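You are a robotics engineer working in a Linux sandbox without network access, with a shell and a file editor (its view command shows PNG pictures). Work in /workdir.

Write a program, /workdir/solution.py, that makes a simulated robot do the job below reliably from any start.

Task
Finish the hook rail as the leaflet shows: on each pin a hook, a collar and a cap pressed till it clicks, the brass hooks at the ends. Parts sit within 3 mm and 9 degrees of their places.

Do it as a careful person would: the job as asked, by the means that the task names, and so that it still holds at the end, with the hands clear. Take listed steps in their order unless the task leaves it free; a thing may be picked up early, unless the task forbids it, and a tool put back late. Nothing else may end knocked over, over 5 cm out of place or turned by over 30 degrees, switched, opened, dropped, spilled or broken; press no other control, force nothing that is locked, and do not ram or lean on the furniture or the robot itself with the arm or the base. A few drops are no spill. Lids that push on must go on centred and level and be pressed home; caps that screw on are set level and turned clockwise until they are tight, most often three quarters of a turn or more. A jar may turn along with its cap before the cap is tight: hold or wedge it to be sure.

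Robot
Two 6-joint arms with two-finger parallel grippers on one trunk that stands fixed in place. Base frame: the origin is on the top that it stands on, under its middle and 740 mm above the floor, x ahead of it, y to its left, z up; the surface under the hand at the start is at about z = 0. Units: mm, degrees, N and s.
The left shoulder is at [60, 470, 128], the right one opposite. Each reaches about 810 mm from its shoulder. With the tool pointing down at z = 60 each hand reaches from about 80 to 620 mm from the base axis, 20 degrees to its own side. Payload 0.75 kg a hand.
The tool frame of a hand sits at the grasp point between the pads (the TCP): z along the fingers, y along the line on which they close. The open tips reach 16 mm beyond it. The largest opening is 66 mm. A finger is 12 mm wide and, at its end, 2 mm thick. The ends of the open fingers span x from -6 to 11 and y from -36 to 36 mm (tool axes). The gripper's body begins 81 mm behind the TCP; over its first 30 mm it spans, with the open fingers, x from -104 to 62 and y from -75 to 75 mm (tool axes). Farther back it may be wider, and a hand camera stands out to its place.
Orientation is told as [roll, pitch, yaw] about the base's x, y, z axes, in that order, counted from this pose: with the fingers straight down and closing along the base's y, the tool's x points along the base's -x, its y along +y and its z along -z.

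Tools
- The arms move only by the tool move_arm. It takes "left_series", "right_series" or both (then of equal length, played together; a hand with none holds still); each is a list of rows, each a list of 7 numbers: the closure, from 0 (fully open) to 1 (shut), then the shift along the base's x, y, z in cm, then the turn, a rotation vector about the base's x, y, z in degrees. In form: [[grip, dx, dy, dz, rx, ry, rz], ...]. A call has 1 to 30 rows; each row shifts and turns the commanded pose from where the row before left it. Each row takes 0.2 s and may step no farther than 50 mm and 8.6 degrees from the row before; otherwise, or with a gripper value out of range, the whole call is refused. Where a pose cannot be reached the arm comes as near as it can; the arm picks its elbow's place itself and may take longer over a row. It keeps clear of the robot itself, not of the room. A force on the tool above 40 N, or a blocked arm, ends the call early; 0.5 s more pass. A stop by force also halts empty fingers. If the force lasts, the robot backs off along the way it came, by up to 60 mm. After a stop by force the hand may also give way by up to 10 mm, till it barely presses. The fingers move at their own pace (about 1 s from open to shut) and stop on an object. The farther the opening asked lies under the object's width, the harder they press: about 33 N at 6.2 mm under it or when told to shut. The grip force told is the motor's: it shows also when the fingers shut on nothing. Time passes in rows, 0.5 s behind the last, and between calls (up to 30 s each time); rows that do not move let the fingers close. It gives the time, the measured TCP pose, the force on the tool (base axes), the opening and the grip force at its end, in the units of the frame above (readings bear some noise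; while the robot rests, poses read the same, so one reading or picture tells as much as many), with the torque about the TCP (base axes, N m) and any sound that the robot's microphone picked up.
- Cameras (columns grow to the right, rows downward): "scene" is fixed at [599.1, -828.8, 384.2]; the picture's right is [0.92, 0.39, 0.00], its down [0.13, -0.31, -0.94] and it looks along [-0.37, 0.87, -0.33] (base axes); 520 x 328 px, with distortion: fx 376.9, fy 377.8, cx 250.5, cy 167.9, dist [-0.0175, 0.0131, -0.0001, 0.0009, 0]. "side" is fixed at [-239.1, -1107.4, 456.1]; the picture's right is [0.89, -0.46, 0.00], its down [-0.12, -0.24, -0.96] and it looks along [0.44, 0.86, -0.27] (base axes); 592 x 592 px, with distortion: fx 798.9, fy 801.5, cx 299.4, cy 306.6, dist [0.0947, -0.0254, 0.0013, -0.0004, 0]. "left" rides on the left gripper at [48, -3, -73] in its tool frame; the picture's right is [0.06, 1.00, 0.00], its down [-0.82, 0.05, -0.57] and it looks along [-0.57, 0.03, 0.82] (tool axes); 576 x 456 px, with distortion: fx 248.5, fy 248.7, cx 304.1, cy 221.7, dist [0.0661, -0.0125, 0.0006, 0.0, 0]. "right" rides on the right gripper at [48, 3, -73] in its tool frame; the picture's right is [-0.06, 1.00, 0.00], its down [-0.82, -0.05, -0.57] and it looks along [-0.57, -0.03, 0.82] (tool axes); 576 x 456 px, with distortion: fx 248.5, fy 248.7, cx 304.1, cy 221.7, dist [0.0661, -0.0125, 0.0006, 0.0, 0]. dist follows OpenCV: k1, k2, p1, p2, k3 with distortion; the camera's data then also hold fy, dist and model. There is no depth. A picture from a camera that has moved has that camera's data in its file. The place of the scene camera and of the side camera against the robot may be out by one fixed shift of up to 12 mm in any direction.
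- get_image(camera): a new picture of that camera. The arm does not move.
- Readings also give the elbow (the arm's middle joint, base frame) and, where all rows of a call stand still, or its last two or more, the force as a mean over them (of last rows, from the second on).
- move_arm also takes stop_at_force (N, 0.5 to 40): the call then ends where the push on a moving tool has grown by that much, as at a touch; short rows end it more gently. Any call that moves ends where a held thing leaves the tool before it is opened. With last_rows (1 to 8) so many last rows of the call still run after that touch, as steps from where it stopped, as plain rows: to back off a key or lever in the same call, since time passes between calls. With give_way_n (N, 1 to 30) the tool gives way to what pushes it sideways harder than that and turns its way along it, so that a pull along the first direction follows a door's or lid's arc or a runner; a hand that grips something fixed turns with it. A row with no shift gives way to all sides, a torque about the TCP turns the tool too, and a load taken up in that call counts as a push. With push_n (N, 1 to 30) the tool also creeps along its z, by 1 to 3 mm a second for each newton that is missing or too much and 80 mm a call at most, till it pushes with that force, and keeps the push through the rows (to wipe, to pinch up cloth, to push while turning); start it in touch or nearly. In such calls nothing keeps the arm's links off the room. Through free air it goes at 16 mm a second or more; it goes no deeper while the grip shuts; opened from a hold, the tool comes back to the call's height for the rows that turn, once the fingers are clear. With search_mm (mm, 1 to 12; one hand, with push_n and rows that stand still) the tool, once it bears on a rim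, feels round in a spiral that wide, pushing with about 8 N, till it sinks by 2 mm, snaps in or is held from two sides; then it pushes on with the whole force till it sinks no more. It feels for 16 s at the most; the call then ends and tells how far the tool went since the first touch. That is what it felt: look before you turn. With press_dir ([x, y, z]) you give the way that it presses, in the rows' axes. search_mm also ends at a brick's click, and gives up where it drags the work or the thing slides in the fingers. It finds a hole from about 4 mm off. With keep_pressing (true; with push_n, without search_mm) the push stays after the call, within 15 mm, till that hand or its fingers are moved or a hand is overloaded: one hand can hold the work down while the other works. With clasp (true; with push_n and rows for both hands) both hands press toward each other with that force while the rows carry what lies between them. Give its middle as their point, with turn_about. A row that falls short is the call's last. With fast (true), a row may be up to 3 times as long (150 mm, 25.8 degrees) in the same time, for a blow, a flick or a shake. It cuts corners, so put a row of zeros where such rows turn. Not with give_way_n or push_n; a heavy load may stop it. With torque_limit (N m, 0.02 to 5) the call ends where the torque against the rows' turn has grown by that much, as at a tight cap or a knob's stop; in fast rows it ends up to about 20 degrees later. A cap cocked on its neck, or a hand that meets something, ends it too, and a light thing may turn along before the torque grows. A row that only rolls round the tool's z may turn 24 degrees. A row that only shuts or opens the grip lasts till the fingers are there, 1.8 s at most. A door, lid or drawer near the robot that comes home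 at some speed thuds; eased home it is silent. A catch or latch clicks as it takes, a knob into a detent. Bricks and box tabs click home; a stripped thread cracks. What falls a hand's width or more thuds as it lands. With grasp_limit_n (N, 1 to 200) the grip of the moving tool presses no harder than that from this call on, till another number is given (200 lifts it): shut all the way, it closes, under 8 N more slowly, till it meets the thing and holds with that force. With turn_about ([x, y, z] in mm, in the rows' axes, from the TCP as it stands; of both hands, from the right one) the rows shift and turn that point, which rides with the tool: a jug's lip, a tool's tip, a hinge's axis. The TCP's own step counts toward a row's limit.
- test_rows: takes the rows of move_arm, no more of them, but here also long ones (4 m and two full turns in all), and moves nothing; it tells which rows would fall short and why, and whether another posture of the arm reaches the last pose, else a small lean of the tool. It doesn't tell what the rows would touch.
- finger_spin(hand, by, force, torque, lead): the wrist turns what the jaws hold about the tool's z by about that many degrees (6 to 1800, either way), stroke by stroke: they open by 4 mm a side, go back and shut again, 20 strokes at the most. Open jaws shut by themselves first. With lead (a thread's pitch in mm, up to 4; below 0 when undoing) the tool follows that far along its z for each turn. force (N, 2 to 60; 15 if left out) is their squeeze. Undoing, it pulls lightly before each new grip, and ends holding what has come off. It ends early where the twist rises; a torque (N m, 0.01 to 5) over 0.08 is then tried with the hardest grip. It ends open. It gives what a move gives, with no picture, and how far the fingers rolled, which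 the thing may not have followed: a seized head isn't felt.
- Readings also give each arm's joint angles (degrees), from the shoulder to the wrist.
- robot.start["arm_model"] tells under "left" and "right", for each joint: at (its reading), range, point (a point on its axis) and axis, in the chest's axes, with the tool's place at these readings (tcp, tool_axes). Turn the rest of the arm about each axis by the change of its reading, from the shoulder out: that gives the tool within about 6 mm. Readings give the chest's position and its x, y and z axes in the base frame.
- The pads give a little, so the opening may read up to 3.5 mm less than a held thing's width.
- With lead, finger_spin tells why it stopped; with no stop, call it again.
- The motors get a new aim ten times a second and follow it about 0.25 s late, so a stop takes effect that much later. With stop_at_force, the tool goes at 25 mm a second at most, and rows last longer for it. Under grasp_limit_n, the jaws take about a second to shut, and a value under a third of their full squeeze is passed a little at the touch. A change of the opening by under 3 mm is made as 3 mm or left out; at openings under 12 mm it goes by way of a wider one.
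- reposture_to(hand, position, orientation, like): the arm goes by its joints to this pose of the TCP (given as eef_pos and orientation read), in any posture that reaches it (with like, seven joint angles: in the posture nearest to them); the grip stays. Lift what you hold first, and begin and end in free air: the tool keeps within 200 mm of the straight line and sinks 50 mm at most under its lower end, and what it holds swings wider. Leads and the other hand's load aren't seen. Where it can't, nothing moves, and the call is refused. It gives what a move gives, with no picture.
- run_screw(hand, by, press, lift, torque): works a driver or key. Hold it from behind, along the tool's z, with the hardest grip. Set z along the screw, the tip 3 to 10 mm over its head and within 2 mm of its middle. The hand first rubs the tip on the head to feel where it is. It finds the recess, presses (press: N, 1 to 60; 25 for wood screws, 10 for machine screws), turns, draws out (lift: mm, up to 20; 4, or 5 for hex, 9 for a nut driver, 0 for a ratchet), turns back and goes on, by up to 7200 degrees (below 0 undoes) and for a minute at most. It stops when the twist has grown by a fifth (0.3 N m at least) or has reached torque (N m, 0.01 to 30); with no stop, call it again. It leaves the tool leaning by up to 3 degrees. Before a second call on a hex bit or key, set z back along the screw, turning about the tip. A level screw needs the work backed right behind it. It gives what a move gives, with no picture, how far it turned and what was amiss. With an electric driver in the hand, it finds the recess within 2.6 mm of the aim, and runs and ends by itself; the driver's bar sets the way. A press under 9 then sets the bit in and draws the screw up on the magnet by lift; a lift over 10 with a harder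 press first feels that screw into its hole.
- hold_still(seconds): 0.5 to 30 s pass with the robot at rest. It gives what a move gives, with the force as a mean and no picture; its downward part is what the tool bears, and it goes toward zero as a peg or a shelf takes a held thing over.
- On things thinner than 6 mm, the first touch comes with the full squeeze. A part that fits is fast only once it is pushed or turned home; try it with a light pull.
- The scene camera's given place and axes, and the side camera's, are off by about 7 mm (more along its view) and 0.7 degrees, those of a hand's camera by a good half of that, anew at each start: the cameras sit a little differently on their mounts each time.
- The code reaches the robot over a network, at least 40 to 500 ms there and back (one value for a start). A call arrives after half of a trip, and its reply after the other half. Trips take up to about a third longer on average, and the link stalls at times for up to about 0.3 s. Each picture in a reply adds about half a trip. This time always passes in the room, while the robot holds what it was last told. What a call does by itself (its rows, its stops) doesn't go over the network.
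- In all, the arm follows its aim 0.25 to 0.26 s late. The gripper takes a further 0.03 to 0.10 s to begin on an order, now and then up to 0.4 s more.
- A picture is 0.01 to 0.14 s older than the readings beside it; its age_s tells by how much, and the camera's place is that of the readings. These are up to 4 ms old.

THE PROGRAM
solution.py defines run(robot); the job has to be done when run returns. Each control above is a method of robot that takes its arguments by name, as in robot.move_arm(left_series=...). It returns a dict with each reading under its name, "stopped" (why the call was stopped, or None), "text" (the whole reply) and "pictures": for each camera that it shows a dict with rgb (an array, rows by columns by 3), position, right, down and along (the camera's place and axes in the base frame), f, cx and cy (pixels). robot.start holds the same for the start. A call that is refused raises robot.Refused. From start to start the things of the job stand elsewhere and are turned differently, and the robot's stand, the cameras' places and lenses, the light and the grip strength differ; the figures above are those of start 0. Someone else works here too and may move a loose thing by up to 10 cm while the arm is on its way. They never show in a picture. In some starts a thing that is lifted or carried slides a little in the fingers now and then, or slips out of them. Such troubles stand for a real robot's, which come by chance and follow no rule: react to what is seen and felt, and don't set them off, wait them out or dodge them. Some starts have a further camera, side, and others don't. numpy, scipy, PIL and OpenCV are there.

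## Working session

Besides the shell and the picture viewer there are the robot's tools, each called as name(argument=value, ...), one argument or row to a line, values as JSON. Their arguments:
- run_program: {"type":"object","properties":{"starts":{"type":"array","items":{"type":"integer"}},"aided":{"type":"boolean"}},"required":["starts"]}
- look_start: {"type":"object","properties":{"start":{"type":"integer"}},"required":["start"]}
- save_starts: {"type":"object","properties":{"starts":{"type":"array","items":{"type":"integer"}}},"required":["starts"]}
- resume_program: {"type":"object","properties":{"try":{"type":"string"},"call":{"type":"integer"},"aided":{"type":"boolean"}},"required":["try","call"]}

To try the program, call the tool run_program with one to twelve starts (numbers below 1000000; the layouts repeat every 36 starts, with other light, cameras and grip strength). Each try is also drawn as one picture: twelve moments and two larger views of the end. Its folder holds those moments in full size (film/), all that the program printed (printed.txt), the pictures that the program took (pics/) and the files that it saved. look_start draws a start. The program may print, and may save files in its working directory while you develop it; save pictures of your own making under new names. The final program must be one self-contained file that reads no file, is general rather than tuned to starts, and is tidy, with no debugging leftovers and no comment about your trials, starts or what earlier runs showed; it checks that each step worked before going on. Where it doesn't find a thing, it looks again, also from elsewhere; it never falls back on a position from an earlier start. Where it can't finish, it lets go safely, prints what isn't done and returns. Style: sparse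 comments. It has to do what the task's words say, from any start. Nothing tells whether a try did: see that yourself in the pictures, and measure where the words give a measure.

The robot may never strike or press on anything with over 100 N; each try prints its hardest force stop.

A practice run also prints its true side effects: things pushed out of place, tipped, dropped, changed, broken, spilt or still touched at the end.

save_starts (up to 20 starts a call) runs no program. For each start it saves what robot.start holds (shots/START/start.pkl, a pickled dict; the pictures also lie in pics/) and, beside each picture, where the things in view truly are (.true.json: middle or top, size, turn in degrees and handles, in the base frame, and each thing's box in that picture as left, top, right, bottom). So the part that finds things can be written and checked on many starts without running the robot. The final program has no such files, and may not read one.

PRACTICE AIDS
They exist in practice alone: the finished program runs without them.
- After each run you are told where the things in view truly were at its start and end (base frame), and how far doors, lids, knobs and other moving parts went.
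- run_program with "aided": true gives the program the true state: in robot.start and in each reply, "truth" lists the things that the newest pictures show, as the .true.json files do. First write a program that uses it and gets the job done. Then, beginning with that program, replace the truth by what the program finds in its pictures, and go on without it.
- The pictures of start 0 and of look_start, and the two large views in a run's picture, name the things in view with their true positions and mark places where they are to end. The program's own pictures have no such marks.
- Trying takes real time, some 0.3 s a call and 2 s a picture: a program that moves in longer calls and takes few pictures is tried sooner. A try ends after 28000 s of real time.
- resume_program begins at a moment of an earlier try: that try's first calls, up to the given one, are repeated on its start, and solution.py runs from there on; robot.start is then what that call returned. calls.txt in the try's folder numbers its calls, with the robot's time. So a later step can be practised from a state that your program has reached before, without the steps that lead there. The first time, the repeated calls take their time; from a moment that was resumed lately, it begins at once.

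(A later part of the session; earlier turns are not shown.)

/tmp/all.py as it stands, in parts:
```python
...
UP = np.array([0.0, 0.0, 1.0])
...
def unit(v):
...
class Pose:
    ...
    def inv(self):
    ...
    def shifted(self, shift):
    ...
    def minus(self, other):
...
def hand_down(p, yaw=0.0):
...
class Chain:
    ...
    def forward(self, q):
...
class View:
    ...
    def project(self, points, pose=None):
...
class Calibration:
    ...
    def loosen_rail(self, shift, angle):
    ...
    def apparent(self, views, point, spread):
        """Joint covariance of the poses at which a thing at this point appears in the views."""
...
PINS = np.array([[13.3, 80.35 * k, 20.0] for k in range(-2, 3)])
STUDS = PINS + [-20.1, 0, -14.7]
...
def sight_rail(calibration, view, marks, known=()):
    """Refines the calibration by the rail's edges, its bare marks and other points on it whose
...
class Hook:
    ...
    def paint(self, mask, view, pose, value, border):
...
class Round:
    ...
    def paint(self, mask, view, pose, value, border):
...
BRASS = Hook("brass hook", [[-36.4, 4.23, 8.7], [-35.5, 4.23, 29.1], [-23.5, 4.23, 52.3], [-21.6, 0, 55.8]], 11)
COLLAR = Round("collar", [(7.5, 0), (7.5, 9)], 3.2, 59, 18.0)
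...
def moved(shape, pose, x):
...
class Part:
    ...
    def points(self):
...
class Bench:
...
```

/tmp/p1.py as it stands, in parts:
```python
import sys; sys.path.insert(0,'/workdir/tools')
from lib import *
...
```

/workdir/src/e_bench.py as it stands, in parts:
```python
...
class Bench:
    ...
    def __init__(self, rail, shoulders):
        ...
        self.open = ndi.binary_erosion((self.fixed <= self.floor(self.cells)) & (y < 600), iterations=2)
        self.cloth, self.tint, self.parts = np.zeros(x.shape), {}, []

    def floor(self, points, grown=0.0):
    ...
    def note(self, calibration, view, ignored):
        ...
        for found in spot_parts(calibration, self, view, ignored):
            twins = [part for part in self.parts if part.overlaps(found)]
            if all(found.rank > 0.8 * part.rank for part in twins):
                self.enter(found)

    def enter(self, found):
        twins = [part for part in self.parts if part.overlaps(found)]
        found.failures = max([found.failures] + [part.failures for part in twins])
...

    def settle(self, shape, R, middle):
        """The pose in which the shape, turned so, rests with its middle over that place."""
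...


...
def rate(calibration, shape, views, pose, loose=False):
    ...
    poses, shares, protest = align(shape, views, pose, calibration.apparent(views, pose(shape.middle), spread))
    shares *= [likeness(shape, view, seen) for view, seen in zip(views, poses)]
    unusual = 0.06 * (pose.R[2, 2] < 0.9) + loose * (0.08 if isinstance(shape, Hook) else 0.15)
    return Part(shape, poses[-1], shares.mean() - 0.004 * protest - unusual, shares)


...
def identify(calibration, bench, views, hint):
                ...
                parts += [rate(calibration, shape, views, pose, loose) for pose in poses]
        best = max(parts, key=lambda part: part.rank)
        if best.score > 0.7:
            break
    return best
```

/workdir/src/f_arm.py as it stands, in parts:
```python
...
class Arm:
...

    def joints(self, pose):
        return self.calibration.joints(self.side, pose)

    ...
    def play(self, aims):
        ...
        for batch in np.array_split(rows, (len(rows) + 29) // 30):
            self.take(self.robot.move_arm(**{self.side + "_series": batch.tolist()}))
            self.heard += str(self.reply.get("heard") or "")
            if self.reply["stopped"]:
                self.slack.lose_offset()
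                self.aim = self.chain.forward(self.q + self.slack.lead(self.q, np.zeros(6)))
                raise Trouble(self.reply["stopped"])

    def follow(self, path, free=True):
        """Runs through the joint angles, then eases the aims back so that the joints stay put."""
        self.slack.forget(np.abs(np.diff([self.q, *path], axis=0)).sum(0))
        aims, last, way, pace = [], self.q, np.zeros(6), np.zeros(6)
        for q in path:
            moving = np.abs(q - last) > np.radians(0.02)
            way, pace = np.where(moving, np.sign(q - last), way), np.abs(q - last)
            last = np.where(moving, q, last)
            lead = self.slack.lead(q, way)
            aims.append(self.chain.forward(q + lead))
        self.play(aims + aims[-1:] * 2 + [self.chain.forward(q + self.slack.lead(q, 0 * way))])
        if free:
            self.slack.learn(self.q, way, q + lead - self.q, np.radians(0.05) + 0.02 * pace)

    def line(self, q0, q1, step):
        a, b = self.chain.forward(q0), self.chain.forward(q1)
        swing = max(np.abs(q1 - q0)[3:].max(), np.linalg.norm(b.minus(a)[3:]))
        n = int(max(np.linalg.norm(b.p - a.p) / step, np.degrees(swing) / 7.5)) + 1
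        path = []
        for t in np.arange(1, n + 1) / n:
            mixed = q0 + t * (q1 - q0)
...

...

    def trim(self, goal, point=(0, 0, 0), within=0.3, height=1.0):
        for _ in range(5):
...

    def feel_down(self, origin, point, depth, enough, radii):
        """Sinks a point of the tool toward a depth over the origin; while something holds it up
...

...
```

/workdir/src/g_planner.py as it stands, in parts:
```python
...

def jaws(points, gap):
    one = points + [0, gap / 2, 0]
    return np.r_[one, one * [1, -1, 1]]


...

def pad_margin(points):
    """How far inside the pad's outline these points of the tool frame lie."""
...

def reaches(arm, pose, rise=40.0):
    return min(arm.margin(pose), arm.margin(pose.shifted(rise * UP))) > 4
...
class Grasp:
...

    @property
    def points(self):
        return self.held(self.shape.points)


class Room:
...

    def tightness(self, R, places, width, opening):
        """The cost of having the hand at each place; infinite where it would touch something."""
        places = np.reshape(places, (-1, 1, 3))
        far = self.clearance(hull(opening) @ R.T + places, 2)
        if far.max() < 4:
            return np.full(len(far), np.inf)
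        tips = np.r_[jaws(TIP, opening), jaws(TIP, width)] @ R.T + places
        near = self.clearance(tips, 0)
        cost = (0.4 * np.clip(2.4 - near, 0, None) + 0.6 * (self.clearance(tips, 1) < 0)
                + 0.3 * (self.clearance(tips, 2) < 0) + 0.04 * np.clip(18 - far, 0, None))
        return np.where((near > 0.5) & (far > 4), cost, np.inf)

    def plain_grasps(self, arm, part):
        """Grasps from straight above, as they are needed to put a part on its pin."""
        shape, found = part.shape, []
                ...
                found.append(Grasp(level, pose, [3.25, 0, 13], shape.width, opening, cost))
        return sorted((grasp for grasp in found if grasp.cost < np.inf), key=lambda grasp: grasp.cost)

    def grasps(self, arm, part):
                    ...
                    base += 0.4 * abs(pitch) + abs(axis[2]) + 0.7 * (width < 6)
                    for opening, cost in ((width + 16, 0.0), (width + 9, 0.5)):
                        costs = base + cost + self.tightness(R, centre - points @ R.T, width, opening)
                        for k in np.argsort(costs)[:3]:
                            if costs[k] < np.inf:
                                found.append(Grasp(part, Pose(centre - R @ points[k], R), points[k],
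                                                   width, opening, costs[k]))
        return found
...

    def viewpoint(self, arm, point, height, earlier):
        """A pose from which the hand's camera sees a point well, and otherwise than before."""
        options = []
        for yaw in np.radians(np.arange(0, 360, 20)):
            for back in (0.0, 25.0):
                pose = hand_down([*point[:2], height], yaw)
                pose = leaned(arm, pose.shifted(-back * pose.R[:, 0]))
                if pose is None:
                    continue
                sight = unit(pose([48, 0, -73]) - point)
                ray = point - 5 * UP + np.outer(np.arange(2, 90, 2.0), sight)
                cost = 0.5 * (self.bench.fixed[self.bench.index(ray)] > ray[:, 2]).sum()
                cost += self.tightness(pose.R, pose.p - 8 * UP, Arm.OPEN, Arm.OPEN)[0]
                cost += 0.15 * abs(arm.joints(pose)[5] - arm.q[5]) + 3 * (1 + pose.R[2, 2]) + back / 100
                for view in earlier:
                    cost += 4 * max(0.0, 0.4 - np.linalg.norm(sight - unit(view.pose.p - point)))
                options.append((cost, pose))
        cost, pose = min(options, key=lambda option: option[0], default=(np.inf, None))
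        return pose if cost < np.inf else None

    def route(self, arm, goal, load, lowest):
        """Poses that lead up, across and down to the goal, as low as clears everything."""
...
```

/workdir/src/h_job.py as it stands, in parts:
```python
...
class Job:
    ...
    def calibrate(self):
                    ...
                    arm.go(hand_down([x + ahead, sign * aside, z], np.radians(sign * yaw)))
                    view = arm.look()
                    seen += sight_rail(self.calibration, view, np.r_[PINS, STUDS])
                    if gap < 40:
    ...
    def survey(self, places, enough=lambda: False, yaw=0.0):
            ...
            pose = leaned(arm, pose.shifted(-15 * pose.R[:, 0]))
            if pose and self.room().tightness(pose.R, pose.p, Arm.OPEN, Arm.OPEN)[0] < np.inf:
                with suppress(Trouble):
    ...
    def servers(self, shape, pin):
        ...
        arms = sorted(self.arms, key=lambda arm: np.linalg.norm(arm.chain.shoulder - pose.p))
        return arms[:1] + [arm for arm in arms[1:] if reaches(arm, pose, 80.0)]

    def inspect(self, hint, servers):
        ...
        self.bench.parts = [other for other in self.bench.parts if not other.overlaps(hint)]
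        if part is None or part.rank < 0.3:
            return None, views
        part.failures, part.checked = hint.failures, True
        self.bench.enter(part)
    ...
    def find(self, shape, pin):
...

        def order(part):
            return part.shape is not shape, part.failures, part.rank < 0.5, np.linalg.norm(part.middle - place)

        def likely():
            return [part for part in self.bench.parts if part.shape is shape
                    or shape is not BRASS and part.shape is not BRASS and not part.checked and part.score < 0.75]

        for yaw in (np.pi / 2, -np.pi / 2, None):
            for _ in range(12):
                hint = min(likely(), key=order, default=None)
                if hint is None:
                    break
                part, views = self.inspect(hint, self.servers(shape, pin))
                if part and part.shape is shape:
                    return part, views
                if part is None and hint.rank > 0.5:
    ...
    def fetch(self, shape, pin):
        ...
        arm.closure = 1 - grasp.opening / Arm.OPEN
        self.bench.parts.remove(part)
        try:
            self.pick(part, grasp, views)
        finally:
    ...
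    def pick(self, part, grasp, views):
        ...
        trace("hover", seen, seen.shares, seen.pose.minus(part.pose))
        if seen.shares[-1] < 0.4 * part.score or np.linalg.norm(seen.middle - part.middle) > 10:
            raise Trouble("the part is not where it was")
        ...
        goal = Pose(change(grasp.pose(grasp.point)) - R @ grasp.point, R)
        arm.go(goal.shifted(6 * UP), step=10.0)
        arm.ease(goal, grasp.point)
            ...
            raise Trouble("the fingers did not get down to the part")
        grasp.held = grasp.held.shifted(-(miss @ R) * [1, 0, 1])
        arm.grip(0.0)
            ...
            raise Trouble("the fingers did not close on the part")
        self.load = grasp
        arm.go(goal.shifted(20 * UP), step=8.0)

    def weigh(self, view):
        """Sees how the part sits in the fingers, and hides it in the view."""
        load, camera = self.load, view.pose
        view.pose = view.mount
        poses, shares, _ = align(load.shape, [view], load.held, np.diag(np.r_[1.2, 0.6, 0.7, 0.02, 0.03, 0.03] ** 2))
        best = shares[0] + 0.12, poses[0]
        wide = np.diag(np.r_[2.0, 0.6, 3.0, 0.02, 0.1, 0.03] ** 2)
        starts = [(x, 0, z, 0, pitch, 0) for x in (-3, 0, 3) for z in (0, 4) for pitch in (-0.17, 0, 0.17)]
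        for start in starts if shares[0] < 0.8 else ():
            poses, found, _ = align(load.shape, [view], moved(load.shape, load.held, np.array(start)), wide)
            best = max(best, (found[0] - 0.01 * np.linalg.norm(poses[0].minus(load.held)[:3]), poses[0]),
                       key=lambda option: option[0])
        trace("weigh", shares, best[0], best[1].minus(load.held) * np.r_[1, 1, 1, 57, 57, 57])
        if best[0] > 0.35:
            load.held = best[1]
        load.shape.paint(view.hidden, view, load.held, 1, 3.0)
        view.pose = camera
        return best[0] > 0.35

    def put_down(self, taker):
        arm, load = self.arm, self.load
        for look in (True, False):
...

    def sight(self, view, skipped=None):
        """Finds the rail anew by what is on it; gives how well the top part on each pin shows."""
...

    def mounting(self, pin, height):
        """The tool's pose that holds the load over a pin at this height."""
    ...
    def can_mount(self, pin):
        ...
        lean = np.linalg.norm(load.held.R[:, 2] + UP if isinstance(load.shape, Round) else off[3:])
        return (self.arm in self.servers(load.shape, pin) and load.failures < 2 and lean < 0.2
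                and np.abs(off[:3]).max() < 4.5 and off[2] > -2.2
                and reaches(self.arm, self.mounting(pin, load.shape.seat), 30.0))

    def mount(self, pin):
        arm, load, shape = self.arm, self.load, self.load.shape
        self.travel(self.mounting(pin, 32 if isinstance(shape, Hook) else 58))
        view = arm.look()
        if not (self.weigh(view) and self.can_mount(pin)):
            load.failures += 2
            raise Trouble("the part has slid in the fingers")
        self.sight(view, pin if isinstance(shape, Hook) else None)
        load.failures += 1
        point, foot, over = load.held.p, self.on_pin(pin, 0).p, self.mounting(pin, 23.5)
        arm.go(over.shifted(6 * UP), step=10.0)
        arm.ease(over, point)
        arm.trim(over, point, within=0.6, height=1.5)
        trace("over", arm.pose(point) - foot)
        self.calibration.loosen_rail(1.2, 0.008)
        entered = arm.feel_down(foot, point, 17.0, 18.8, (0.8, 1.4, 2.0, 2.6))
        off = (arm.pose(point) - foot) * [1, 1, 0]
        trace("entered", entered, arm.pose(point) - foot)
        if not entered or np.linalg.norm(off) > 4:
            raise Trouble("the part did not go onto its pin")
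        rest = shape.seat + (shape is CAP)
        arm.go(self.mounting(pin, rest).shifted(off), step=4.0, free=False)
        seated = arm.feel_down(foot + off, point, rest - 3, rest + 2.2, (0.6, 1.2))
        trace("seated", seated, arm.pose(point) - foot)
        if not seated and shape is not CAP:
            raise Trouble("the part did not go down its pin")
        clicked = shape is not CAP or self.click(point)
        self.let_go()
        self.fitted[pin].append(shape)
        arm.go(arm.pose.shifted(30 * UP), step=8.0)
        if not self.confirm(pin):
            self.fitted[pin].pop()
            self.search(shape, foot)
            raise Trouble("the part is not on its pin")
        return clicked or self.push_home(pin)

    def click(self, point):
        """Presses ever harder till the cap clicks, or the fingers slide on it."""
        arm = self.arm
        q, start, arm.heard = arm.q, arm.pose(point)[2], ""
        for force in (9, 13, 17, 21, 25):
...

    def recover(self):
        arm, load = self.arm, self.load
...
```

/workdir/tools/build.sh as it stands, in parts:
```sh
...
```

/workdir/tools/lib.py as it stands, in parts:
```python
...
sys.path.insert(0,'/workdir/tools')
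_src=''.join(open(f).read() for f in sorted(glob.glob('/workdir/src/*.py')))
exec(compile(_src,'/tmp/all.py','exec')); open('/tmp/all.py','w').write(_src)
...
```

```bash
cd /workdir; cat > tools/ed.py <<'E'
def sub(f,a,b,n=1):
    f='/workdir/src/'+{'a':'a_geometry','b':'b_calibration','c':'c_rail','d':'d_shapes','e':'e_bench','f':'f_arm','g':'g_planner','h':'h_job'}[f]+'.py'
    s=open(f).read(); assert s.count(a)==n,(f,a,s.count(a)); open(f,'w').write(s.replace(a,b))
def between(f,a,z,b):
    """replaces from a up to (not including) z"""
    f='/workdir/src/'+{'a':'a_geometry','b':'b_calibration','c':'c_rail','d':'d_shapes','e':'e_bench','f':'f_arm','g':'g_planner','h':'h_job'}[f]+'.py'
    s=open(f).read(); assert s.count(a)==1,(f,a,s.count(a)); i=s.index(a); j=s.index(z,i+1) if z else len(s); open(f,'w').write(s[:i]+b+s[j:])
E
cat > /tmp/e1.py <<'E'
import sys; sys.path.insert(0,'/workdir/tools')
from ed import *
between('f','    def follow(','    def line(','''    def follow(self, path, free=True):
        """Runs through the joint angles, then eases the aims back so that the joints stay put."""
        start, travel = self.q, np.abs(np.diff([self.q, *path], axis=0)).sum(0)
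        self.slack.forget(travel)
        aims, last, way, pace = [], self.q, np.zeros(6), np.zeros(6)
        for q in path:
            moving = np.abs(q - last) > np.radians(0.02)
            way, pace = np.where(moving, np.sign(q - last), way), np.abs(q - last)
            last = np.where(moving, q, last)
            lead = self.slack.lead(q, way)
            aims.append(self.chain.forward(q + lead))
        rest = self.slack.lead(q, 0 * way)
        self.play(aims + aims[-1:] * 2 + [self.chain.forward(q + rest)])
        if free:
            went = np.sign(self.q - start)
            crept = (went != way) & (np.abs(self.q - start) > np.radians(0.12)) & (travel < np.radians(0.7))
            self.slack.learn(self.q, np.where(crept, went, way), q + np.where(crept, rest, lead) - self.q,
                             np.radians(0.05) + 0.02 * pace)

''')
between('f','    def trim(','    def feel_down(','''    def trim(self, goal, point, within, height=1.0):
        """Corrects the place of a point of the tool, growing more lenient; gives what remains."""
        for lenience in (1.0, 1.0, 1.3, 1.6, 2.0, 2.4):
            miss = goal(point) - self.pose(point)
            lean = np.degrees(np.linalg.norm(goal.minus(self.pose)[3:]))
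            if lean > 2.0 * lenience or np.hypot(*miss[:2]) > 5:
                self.go(goal, step=8)
            elif abs(miss[2]) > height * lenience:
                self.ease(goal, point)
            elif np.hypot(*miss[:2]) > within * lenience:
                self.ease(goal, point, (3, 4, 5))
            else:
                break
        return self.pose(point) - goal(point)

''')
sub('f','''    def joints(self, pose):''','''    @property
    def clicked(self):
        return "snap" in self.heard or "click" in self.heard

    def joints(self, pose):''')
sub('f','''            self.take(self.robot.move_arm(**{self.side + "_series": batch.tolist()}))
            self.heard += str(self.reply.get("heard") or "")
            if self.reply["stopped"]:
                self.slack.lose_offset()
                self.aim = self.chain.forward(self.q + self.slack.lead(self.q, np.zeros(6)))
                raise Trouble(self.reply["stopped"])
''','''            try:
                self.take(self.robot.move_arm(**{self.side + "_series": batch.tolist()}))
                self.heard += str(self.reply.get("heard") or "")
                stopped = self.reply["stopped"]
            except self.robot.Refused:
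                stopped = "a move was refused"
            if stopped:
                self.slack.lose_offset()
                self.aim = self.chain.forward(self.q + self.slack.lead(self.q, np.zeros(6)))
                raise Trouble(stopped)
''')

# bench
sub('e','''        self.cloth, self.tint, self.parts = np.zeros(x.shape), {}, []
''','''        self.cloth, self.tint, self.parts, self.bare = np.zeros(x.shape), {}, [], []
''')
sub('e','''            twins = [part for part in self.parts if part.overlaps(found)]
            if all(found.rank > 0.8 * part.rank for part in twins):
                self.enter(found)
''','''            twins = [part for part in self.parts if part.overlaps(found)]
            doubtful = (self.cloth[self.index(found.middle)] > 0
                        or any(np.linalg.norm(found.middle - place) < 25 for place in self.bare))
            if found.rank > 0.5 * doubtful and all(found.rank > 0.8 * part.rank for part in twins):
                self.enter(found)
''')
sub('e','''    def settle(self''','''    def sunk(self, part):
        return max((self.floor(part.points, -8.0) - part.points[:, 2]).max() + part.shape.skin, 0.0)

    def settle(self''')
sub('e','''    shares *= [likeness(shape, view, seen) for view, seen in zip(views, poses)]
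''','''    borne = np.mean(shares * [likeness(shape, view, seen) for view, seen in zip(views, poses)])
''')
sub('e','shares.mean() - 0.004','borne - 0.004')
sub('e','''        best = max(parts, key=lambda part: part.rank)
        if best.score > 0.7:
            break
''','''        best = max(parts, key=lambda part: part.rank - 0.02 * max(bench.sunk(part) - 3, 0))
        if best.score > 0.7:
            break
    best.pose = best.pose.shifted(bench.sunk(best) * UP)
''')

# planner
between('g','def pad_margin(','def reaches(','''def pad_margin(points, length=22.0):
    """How far inside the finger's outline, up to this length, points of the tool frame lie."""
    x, back = points[..., 0], 16 - points[..., 2]
    return np.min([back, length - back, 0.94 * (x + 1.6 + 0.358 * back), 0.98 * (8.1 + 0.205 * back - x)], 0)


def snags(points, gap):
    """Whether points of the tool frame lie in the way of fingers that are this far apart."""
    aside = np.abs(points[..., 1]) - gap / 2
    return ((pad_margin(points, 60.0) > -2) & (aside > 0) & (aside < 20)).any(-1)


def approach(R):
    """The steepest way out that runs along the fingers' faces."""
    return unit(UP - R[2, 1] * R[:, 1])


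''')
between('g','    def tightness(','    def plain_grasps(','''    def tightness(self, R, places, width, opening):
        """The cost of having the hand at each place; infinite where it would touch something."""
        places = np.reshape(places, (-1, 1, 3))
        body = hull(opening) @ R.T + places
        free = self.clearance(body, 1) > 2
        if not free.any():
            return np.full(len(free), np.inf)
        tips = np.r_[jaws(TIP, opening), jaws(TIP, width)] @ R.T + places
        near, far = self.clearance(tips, 0), self.clearance(body, 2)
        cost = (0.4 * np.clip(2.4 - near, 0, None) + 0.6 * (self.clearance(tips, 1) < 0)
                + 0.3 * (self.clearance(tips, 2) < 0) + np.where(far > 4, 0.04 * np.clip(18 - far, 0, None), CRAMPED))
        return np.where((near > 0.5) & free, cost, np.inf)

''')
sub('g','''

def jaws(''','''CRAMPED = 7.0


def jaws(''')
sub('g','if grasp.cost < np.inf), key','if grasp.cost < CRAMPED), key')
sub('g','''                    for opening, cost in ((width + 16, 0.0), (width + 9, 0.5)):
                        costs = base + cost + self.tightness(R, centre - points @ R.T, width, opening)
''','''                    inside = (part.points - centre) @ R + points[:, None]
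                    base[snags(inside, width + 2)] = np.inf
                    passing = np.concatenate([inside - out * approach(R) @ R for out in (8, 16, 24)], 1)
                    for opening, cost in ((width + 16, 0.0), (width + 9, 0.5)) if base.min() < np.inf else ():
                        places = centre - points @ R.T
                        costs = self.tightness(R, places, width, opening)
                        if abs(axis[2]) > 0.1:
                            costs = np.maximum(costs, self.tightness(R, places + 22 * approach(R), opening, opening))
                        costs += np.where(snags(passing, opening - 5), np.inf, base + cost)
''')
sub('g','found.append(Grasp(part, Pose(centre - R @ points[k], R), points[k],\n                                                   width, opening, costs[k]))','found.append(Grasp(part, Pose(places[k], R), points[k], width, opening, costs[k]))')
between('g','    def viewpoint(','    def route(','''    def viewpoint(self, arm, point, height, earlier):
        """A pose from which the hand's camera sees a point well, and otherwise than before."""
        options = []
        for yaw in np.radians(np.arange(0, 360, 20)):
            for back, aside in ((0, 0), (25, 0), (20, 45), (20, -45)):
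                pose = leaned(arm, hand_down([*point[:2], height], yaw) @ Pose([-back, aside, 0]))
                tightness = self.tightness(pose.R, pose.p - 8 * UP, Arm.OPEN, Arm.OPEN)[0] if pose else np.inf
                if tightness >= CRAMPED:
                    continue
                sight = unit(pose([48, 0, -73]) - point)
                ray = point - 5 * UP + np.outer(np.arange(2, 90, 2.0), sight)
                cost = tightness + 0.5 * (self.bench.fixed[self.bench.index(ray)] > ray[:, 2]).sum()
                cost += 0.15 * abs(arm.joints(pose)[5] - arm.q[5]) + 3 * (1 + pose.R[2, 2]) + (back + abs(aside)) / 120
                for view in earlier:
                    cost += 6 * max(0.0, 0.4 - np.linalg.norm(sight - unit(view.pose.p - point)))
                options.append((cost, pose))
        return min(options, key=lambda option: option[0], default=(np.inf, None))[1]

''')

# job
sub('h','Arm.OPEN, Arm.OPEN)[0] < np.inf','Arm.OPEN, Arm.OPEN)[0] < CRAMPED')
sub('h','''        return arms[:1] + [arm for arm in arms[1:] if reaches(arm, pose, 80.0)]
''','''        return arms[:1] + [arm for arm in arms[1:] if reaches(arm, pose, 80.0) and arm.joints(pose)[2] > np.radians(56)]
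''')
sub('h','''        if part is None or part.rank < 0.3:
            return None, views
''','''        if part is None or part.rank < 0.38:
            self.bench.bare.append(hint.middle)
            return None, views
''')
between('h','        def order(part):','                part, views = self.inspect(hint','''        def order(part):
            if part.shape is shape and (part.checked or part.rank > 0.5):
                return 0, part.failures, np.linalg.norm(part.middle - place)
            return 1, -part.rank - 0.2 * (part.shape is shape)

        def likely(part):
            return part.shape is shape or BRASS not in (shape, part.shape) and not part.checked and part.score < 0.75

        for least, yaw in ((0.35, np.pi / 2), (0.3, -np.pi / 2), (0.2, None)):
            for _ in range(12):
                hints = [part for part in self.bench.parts if part.rank > least and likely(part)]
                if not hints:
                    break
                hint = min(hints, key=order)
''')
between('h','        self.bench.parts.remove(part)\n        try:\n            self.pick','        view = arm.look()\n        self.bench.study','''        self.travel(grasp.pose.shifted(22 * approach(grasp.pose.R)))
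        self.pick(part, grasp, views)

    def pick(self, part, grasp, views):
        arm = self.arm
''')
sub('h','seen.shares[-1] < 0.4 * part.score or','seen.shares[-1] < 0.45 * np.mean(part.shares) or')
between('h','        arm.go(goal.shifted(6 * UP), step=10.0)','        grasp.held = grasp','''        arm.go(goal.shifted(6 * approach(R)), step=10.0)
        arm.ease(goal, grasp.point)
        miss = arm.pose(grasp.point) - goal(grasp.point)
        if miss[2] < 5:
            miss = arm.trim(goal, grasp.point, 0.7)
        if np.abs(miss).max() > 2.5:
            raise Trouble("the fingers did not get down to the part")
''')
sub('h','''        self.load = grasp
''','''        self.load = grasp
        self.bench.parts.remove(part)
''')
between('h','    def weigh(','    def put_down(','''    def weigh(self, view):
        """Sees how the part sits in the fingers and hides it in the view; tells whether it sits fit to mount."""
        load, camera, hook = self.load, view.pose, isinstance(self.load.shape, Hook)
        view.pose = view.mount
        narrow = np.diag(np.r_[1.2, 0.6, 0.7, 0.02, 0.03, 0.03] ** 2)
        wide = np.diag(np.r_[2.0, 0.6, 3.0, 0.02, 0.1, 0.03] ** 2)
        (pose,), (share,), _ = align(load.shape, [view], load.held, narrow)
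        options = [(share + (0.12 if hook else 0.25), pose)]
        starts = [(x, 0, z, 0, pitch, 0) for x in (-3, 0, 3) for z in (0, 4) for pitch in (-0.17, 0, 0.17)]
        for start in starts if share < (0.8 if hook else 0.5) else ():
            (slid,), (found,), _ = align(load.shape, [view], moved(load.shape, load.held, np.array(start)), wide)
            options.append((found - 0.01 * np.linalg.norm(slid.minus(load.held)[:3]), slid))
        merit, best = max(options, key=lambda option: option[0])
        trace("weigh", share, merit, best.minus(load.held) * np.r_[1, 1, 1, 57, 57, 57])
        if merit > 0.45:
            load.held = best
        load.shape.paint(view.hidden, view, load.held, 1, 3.0)
        view.pose = camera
        return merit > 0.55 and (hook or best is pose)

''')
between('h','    def sight(','    def mounting(','''    def showing(self, view, shape, pin):
        """The pose at which a part appears on a pin, and the share of it that the view bears out."""
        pose = self.on_pin(pin, shape.seat)
        spread = self.calibration.apparent([view], pose.p, np.r_[1.5, 1.5, 0.5, 0.01, 0.01, 0.04])
        (seen,), (share,), _ = align(shape, [view], pose, spread)
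        trace("  pin", pin, shape.name, share, seen.minus(pose) * np.r_[1, 1, 1, 57, 57, 57])
        return seen, share

    def sight(self, view, skipped=None):
        """Finds the rail anew by what is on it."""
        self.calibration.loosen_rail(0.2, 0.001)
        marks, known = [], []
        for pin, shapes in enumerate(self.fitted):
            if pin == skipped or not shapes:
                marks += [PINS[pin], STUDS[pin]] * (pin != skipped)
            elif np.linalg.norm((self.on_pin(pin, 0).p - view.pose.p)[:2]) < 140:
                shape = shapes[-1]
                seen, share = self.showing(view, shape, pin)
                if share > 0.45:
                    known.append([*PINS[pin, :2], shape.seat + shape.crown, *view.project(seen(shape.crown * UP))])
        used = sight_rail(self.calibration, view, np.reshape(marks, (-1, 3)), known)
        trace("sight", used, self.calibration.x[-3:] * [1, 1, 57])

''')
sub('h',''' < 4.5 and off[2] > -2.2
                and reaches(''',''' < 4.5 and reaches(''')
between('h','    def mount(self','    def recover(','''    def mount(self, pin):
        """Puts the load on a pin and lets go; tells whether it is home."""
        arm, load, shape = self.arm, self.load, self.load.shape
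        self.travel(self.mounting(pin, 32 if isinstance(shape, Hook) else 58))
        view = arm.look()
        if not (self.weigh(view) and self.can_mount(pin)):
            load.failures += 3
            raise Trouble("the part has slid in the fingers")
        self.sight(view, pin if isinstance(shape, Hook) else None)
        load.failures += 1
        arm.heard = ""
        try:
            self.thread(pin)
            if shape is CAP:
                self.click(load.held.p)
        except Trouble:
            if not (shape is CAP and arm.clicked):
                raise
        clicked = shape is CAP and arm.clicked
        self.let_go()
        self.fitted[pin].append(shape)
        with suppress(Trouble):
            arm.go(arm.pose.shifted(30 * UP), step=8.0)
        if not self.confirm(pin) and not clicked:
            self.fitted[pin].pop()
            self.search(shape, self.on_pin(pin, 0).p)
            raise Trouble("the part is not on its pin")
        return shape is not CAP or clicked or any(self.push_home(pin) for _ in range(3))

    def thread(self, pin):
        """Brings the load's hole over the pin and feels it down to its seat."""
        arm, shape, point = self.arm, self.load.shape, self.load.held.p
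        foot, over = self.on_pin(pin, 0).p, self.mounting(pin, 23.5)
        arm.go(over.shifted(6 * UP), step=10.0)
        arm.ease(over, point)
        miss = arm.trim(over, point, 0.6, 1.5)
        trace("over", arm.pose(point) - foot)
        if np.hypot(*miss[:2]) > 1.8 or miss[2] > 4:
            raise Trouble("the hand did not settle over the pin")
        self.calibration.loosen_rail(1.2, 0.008)
        entered = arm.feel_down(foot, point, 17.0, 18.8, (0.8, 1.4, 2.0, 2.6))
        off = (arm.pose(point) - foot) * [1, 1, 0]
        trace("entered", entered, arm.pose(point) - foot)
        if not entered or np.linalg.norm(off) > 3.5:
            raise Trouble("the part did not go onto its pin")
        rest = shape.seat + (shape is CAP)
        arm.go(self.mounting(pin, rest).shifted(off), step=4.0, free=False)
        seated = arm.feel_down(foot + off, point, rest - 3, rest + 2.4, (0.6, 1.2))
        trace("seated", seated, arm.pose(point) - foot)
        if not seated or np.linalg.norm((arm.pose(point) - foot)[:2]) > 4.2:
            raise Trouble("the part did not go down its pin")

    def click(self, point):
        """Presses ever harder till the cap clicks, or the fingers slide on it."""
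        arm = self.arm
        q, start = arm.q, arm.pose(point)[2]
        for force in (9, 13, 17, 21, 25, 30, 35):
            if arm.clicked or arm.pose(point)[2] < start - 4.5:
                break
            arm.press(q, point, force)
            trace("press", force, arm.pose(point)[2] - start, arm.reply[arm.side + "_contact_force"], arm.heard)

    def push_home(self, pin):
        """Presses a cap that stands on its pin with the shut fingertips; tells whether it clicked."""
        arm, point = self.arm, np.array([3.25, 0, 16])
        top = self.on_pin(pin, CAP.seat + CAP.crown + 1)
        goal = top @ Pose(point, CAP.hold.R).inv()
        with suppress(Trouble):
            arm.go(goal.shifted(14 * UP), step=8.0)
            arm.grip(0.0)
            arm.go(goal.shifted(5 * UP), step=4.0)
            arm.trim(goal.shifted(3 * UP), point, 0.6)
            arm.feel_down(top.p, point, -2.5, 0.0, ())
            self.click(point)
            arm.relax()
        with suppress(Trouble):
            arm.go(goal.shifted(20 * UP), step=8.0, free=False)
        return arm.clicked

    def confirm(self, pin):
        """Looks, from up to two places, whether the top part of a pin is there."""
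        shape = self.fitted[pin][-1]
        for again in (False, True):
            if again:
                self.arm.closure = 0.0
                with suppress(Trouble):
                    self.travel(self.on_pin(pin, 85) @ Pose([-25, 0, 0], CAP.hold.R))
            view = self.arm.look()
            needed = max(0.4, self.showing(view, COLLAR, pin)[1]) if shape is CAP else 0.55
            if self.showing(view, shape, pin)[1] > needed:
                self.sight(view)
                return True
        return False

''')
sub('h','load.failures < 2 and','load.failures < 3 and')
E
python /tmp/e1.py && tools/build.sh dev; sed -n '/    def fetch/,/    def weigh/p' src/h_job.py; export OMP_NUM_THREADS=1; python /tmp/p1.py 3 5 19 30 6 12 | sed 's/ | /\n   /g'
```

```text
    def fetch(self, shape, pin):
        part, views = self.find(shape, pin)
        room, arm, servers = self.room(part), self.arm, self.servers(shape, pin)
        part.failures += 1
        grasps = room.plain_grasps(arm, part) if part.failures < 3 else []
        grasp = grasps[0] if grasps else room.restaging(
            arm, part, servers[0], lambda: 0.4 * (part.failures - 1) * self.random.random())
        if grasp is None:
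            raise Trouble("there is no room to grasp a " + shape.name)
        trace("grasp", bool(grasps), grasp)
        arm.closure = 1 - grasp.opening / Arm.OPEN
        self.travel(grasp.pose.shifted(22 * approach(grasp.pose.R)))
        self.pick(part, grasp, views)

    def pick(self, part, grasp, views):
        arm = self.arm
        view = arm.look()
        self.bench.study(view)
        level = abs(part.pose.R[2]).max() > 0.985
        seen = rate(self.calibration, part.shape, views + [view], part.pose, not level)
        trace("hover", seen, seen.shares, seen.pose.minus(part.pose))
        if seen.shares[-1] < 0.45 * np.mean(part.shares) or np.linalg.norm(seen.middle - part.middle) > 10:
            raise Trouble("the part is not where it was")
        change = seen.pose @ part.pose.inv()
        R = about(2, turn_vector(change.R)[2]) @ grasp.pose.R
        goal = Pose(change(grasp.pose(grasp.point)) - R @ grasp.point, R)
        arm.go(goal.shifted(6 * approach(R)), step=10.0)
        arm.ease(goal, grasp.point)
        miss = arm.pose(grasp.point) - goal(grasp.point)
        if miss[2] < 5:
            miss = arm.trim(goal, grasp.point, 0.7)
        if np.abs(miss).max() > 2.5:
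            raise Trouble("the fingers did not get down to the part")
        grasp.held = grasp.held.shifted(-(miss @ R) * [1, 0, 1])
        arm.grip(0.0)
        trace("shut", miss, arm.gap, grasp.width)
        if not -4 < arm.gap - grasp.width < 2.5:
            arm.grip(grasp.opening)
            raise Trouble("the fingers did not close on the part")
        self.load = grasp
        self.bench.parts.remove(part)
        arm.go(goal.shifted(20 * UP), step=8.0)

    def weigh(self, view):
3 15 ste107@531,448 w43 c0.7 p1>15 t92 d-0.0 3s
   ste107@534,452 NONE
   ste107@533,452 NONE
   ste107@530,448 w43 c0.7 p1>15 t92 d0.0 2s
   col90@524,-272 w15 c2.4 p25>52 t167 d0.0 3s
5 15 ste0@483,346 w11 c0.0 p0>0 t0 d0.0 2s
   ste35@530,285 NONE
19 15 col90@520,-270 w15 c9.5 p10>45 t145 d0.0 4s
   ste0@466,386 w11 c0.0 p0>0 t0 d0.0 3s
   col90@528,-467 w15 c0.9 p0>55 t35 d0.0 7s
30 15 ste90@357,547 w43 c2.1 p35>52 t5 d3.3 2s
   ste90@364,542 w43 c2.3 p35>50 t6 d3.0 2s
   ste90@365,543 w43 c2.3 p35>52 t5 d3.3 2s
   ste90@358,548 w43 c2.1 p35>50 t6 d3.0 3s
   ste0@535,290 w2 c2.2 p53>43 t84 d0.0 2s
   cap88@327,-424 w15 c1.3 p30>55 t3 d0.3 4s
   cap88@329,-422 w15 c1.6 p25>55 t8 d0.0 5s
6 15 ste90@565,297 w2 c1.5 p35>30 t90 d-0.0 1s
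   ste90@570,290 w2 c1.4 p25>25 t90 d0.0 1s
   ste90@571,291 w2 c1.4 p25>25 t90 d0.0 1s
   ste90@566,298 w2 c1.5 p35>30 t90 d-0.0 1s
   col90@434,-386 w15 c2.2 p15>55 t20 d0.0 6s
12 15 ste90@542,307 w2 c1.1 p5>5 t90 d0.0 2s
   ste90@544,309 w2 c2.3 p40>40 t90 d0.0 2s
   ste90@544,309 w2 c1.2 p15>15 t90 d0.0 1s
   ste90@542,307 w2 c1.1 p5>5 t90 d0.0 1s
```

```bash
cd /workdir; ls; wc -l src/*.py solution.py; ps aux | grep python | head
```

```text
__pycache__
pics
runs
shots
solution.py
src
start0
tools
   120 src/a_geometry.py
   197 src/b_calibration.py
   164 src/c_rail.py
   223 src/d_shapes.py
   231 src/e_bench.py
   209 src/f_arm.py
   261 src/g_planner.py
   476 src/h_job.py
  1939 solution.py
  3820 total
agent     5231  0.0  0.0   4320  2648 ?        S    03:11   0:00 grep python
```

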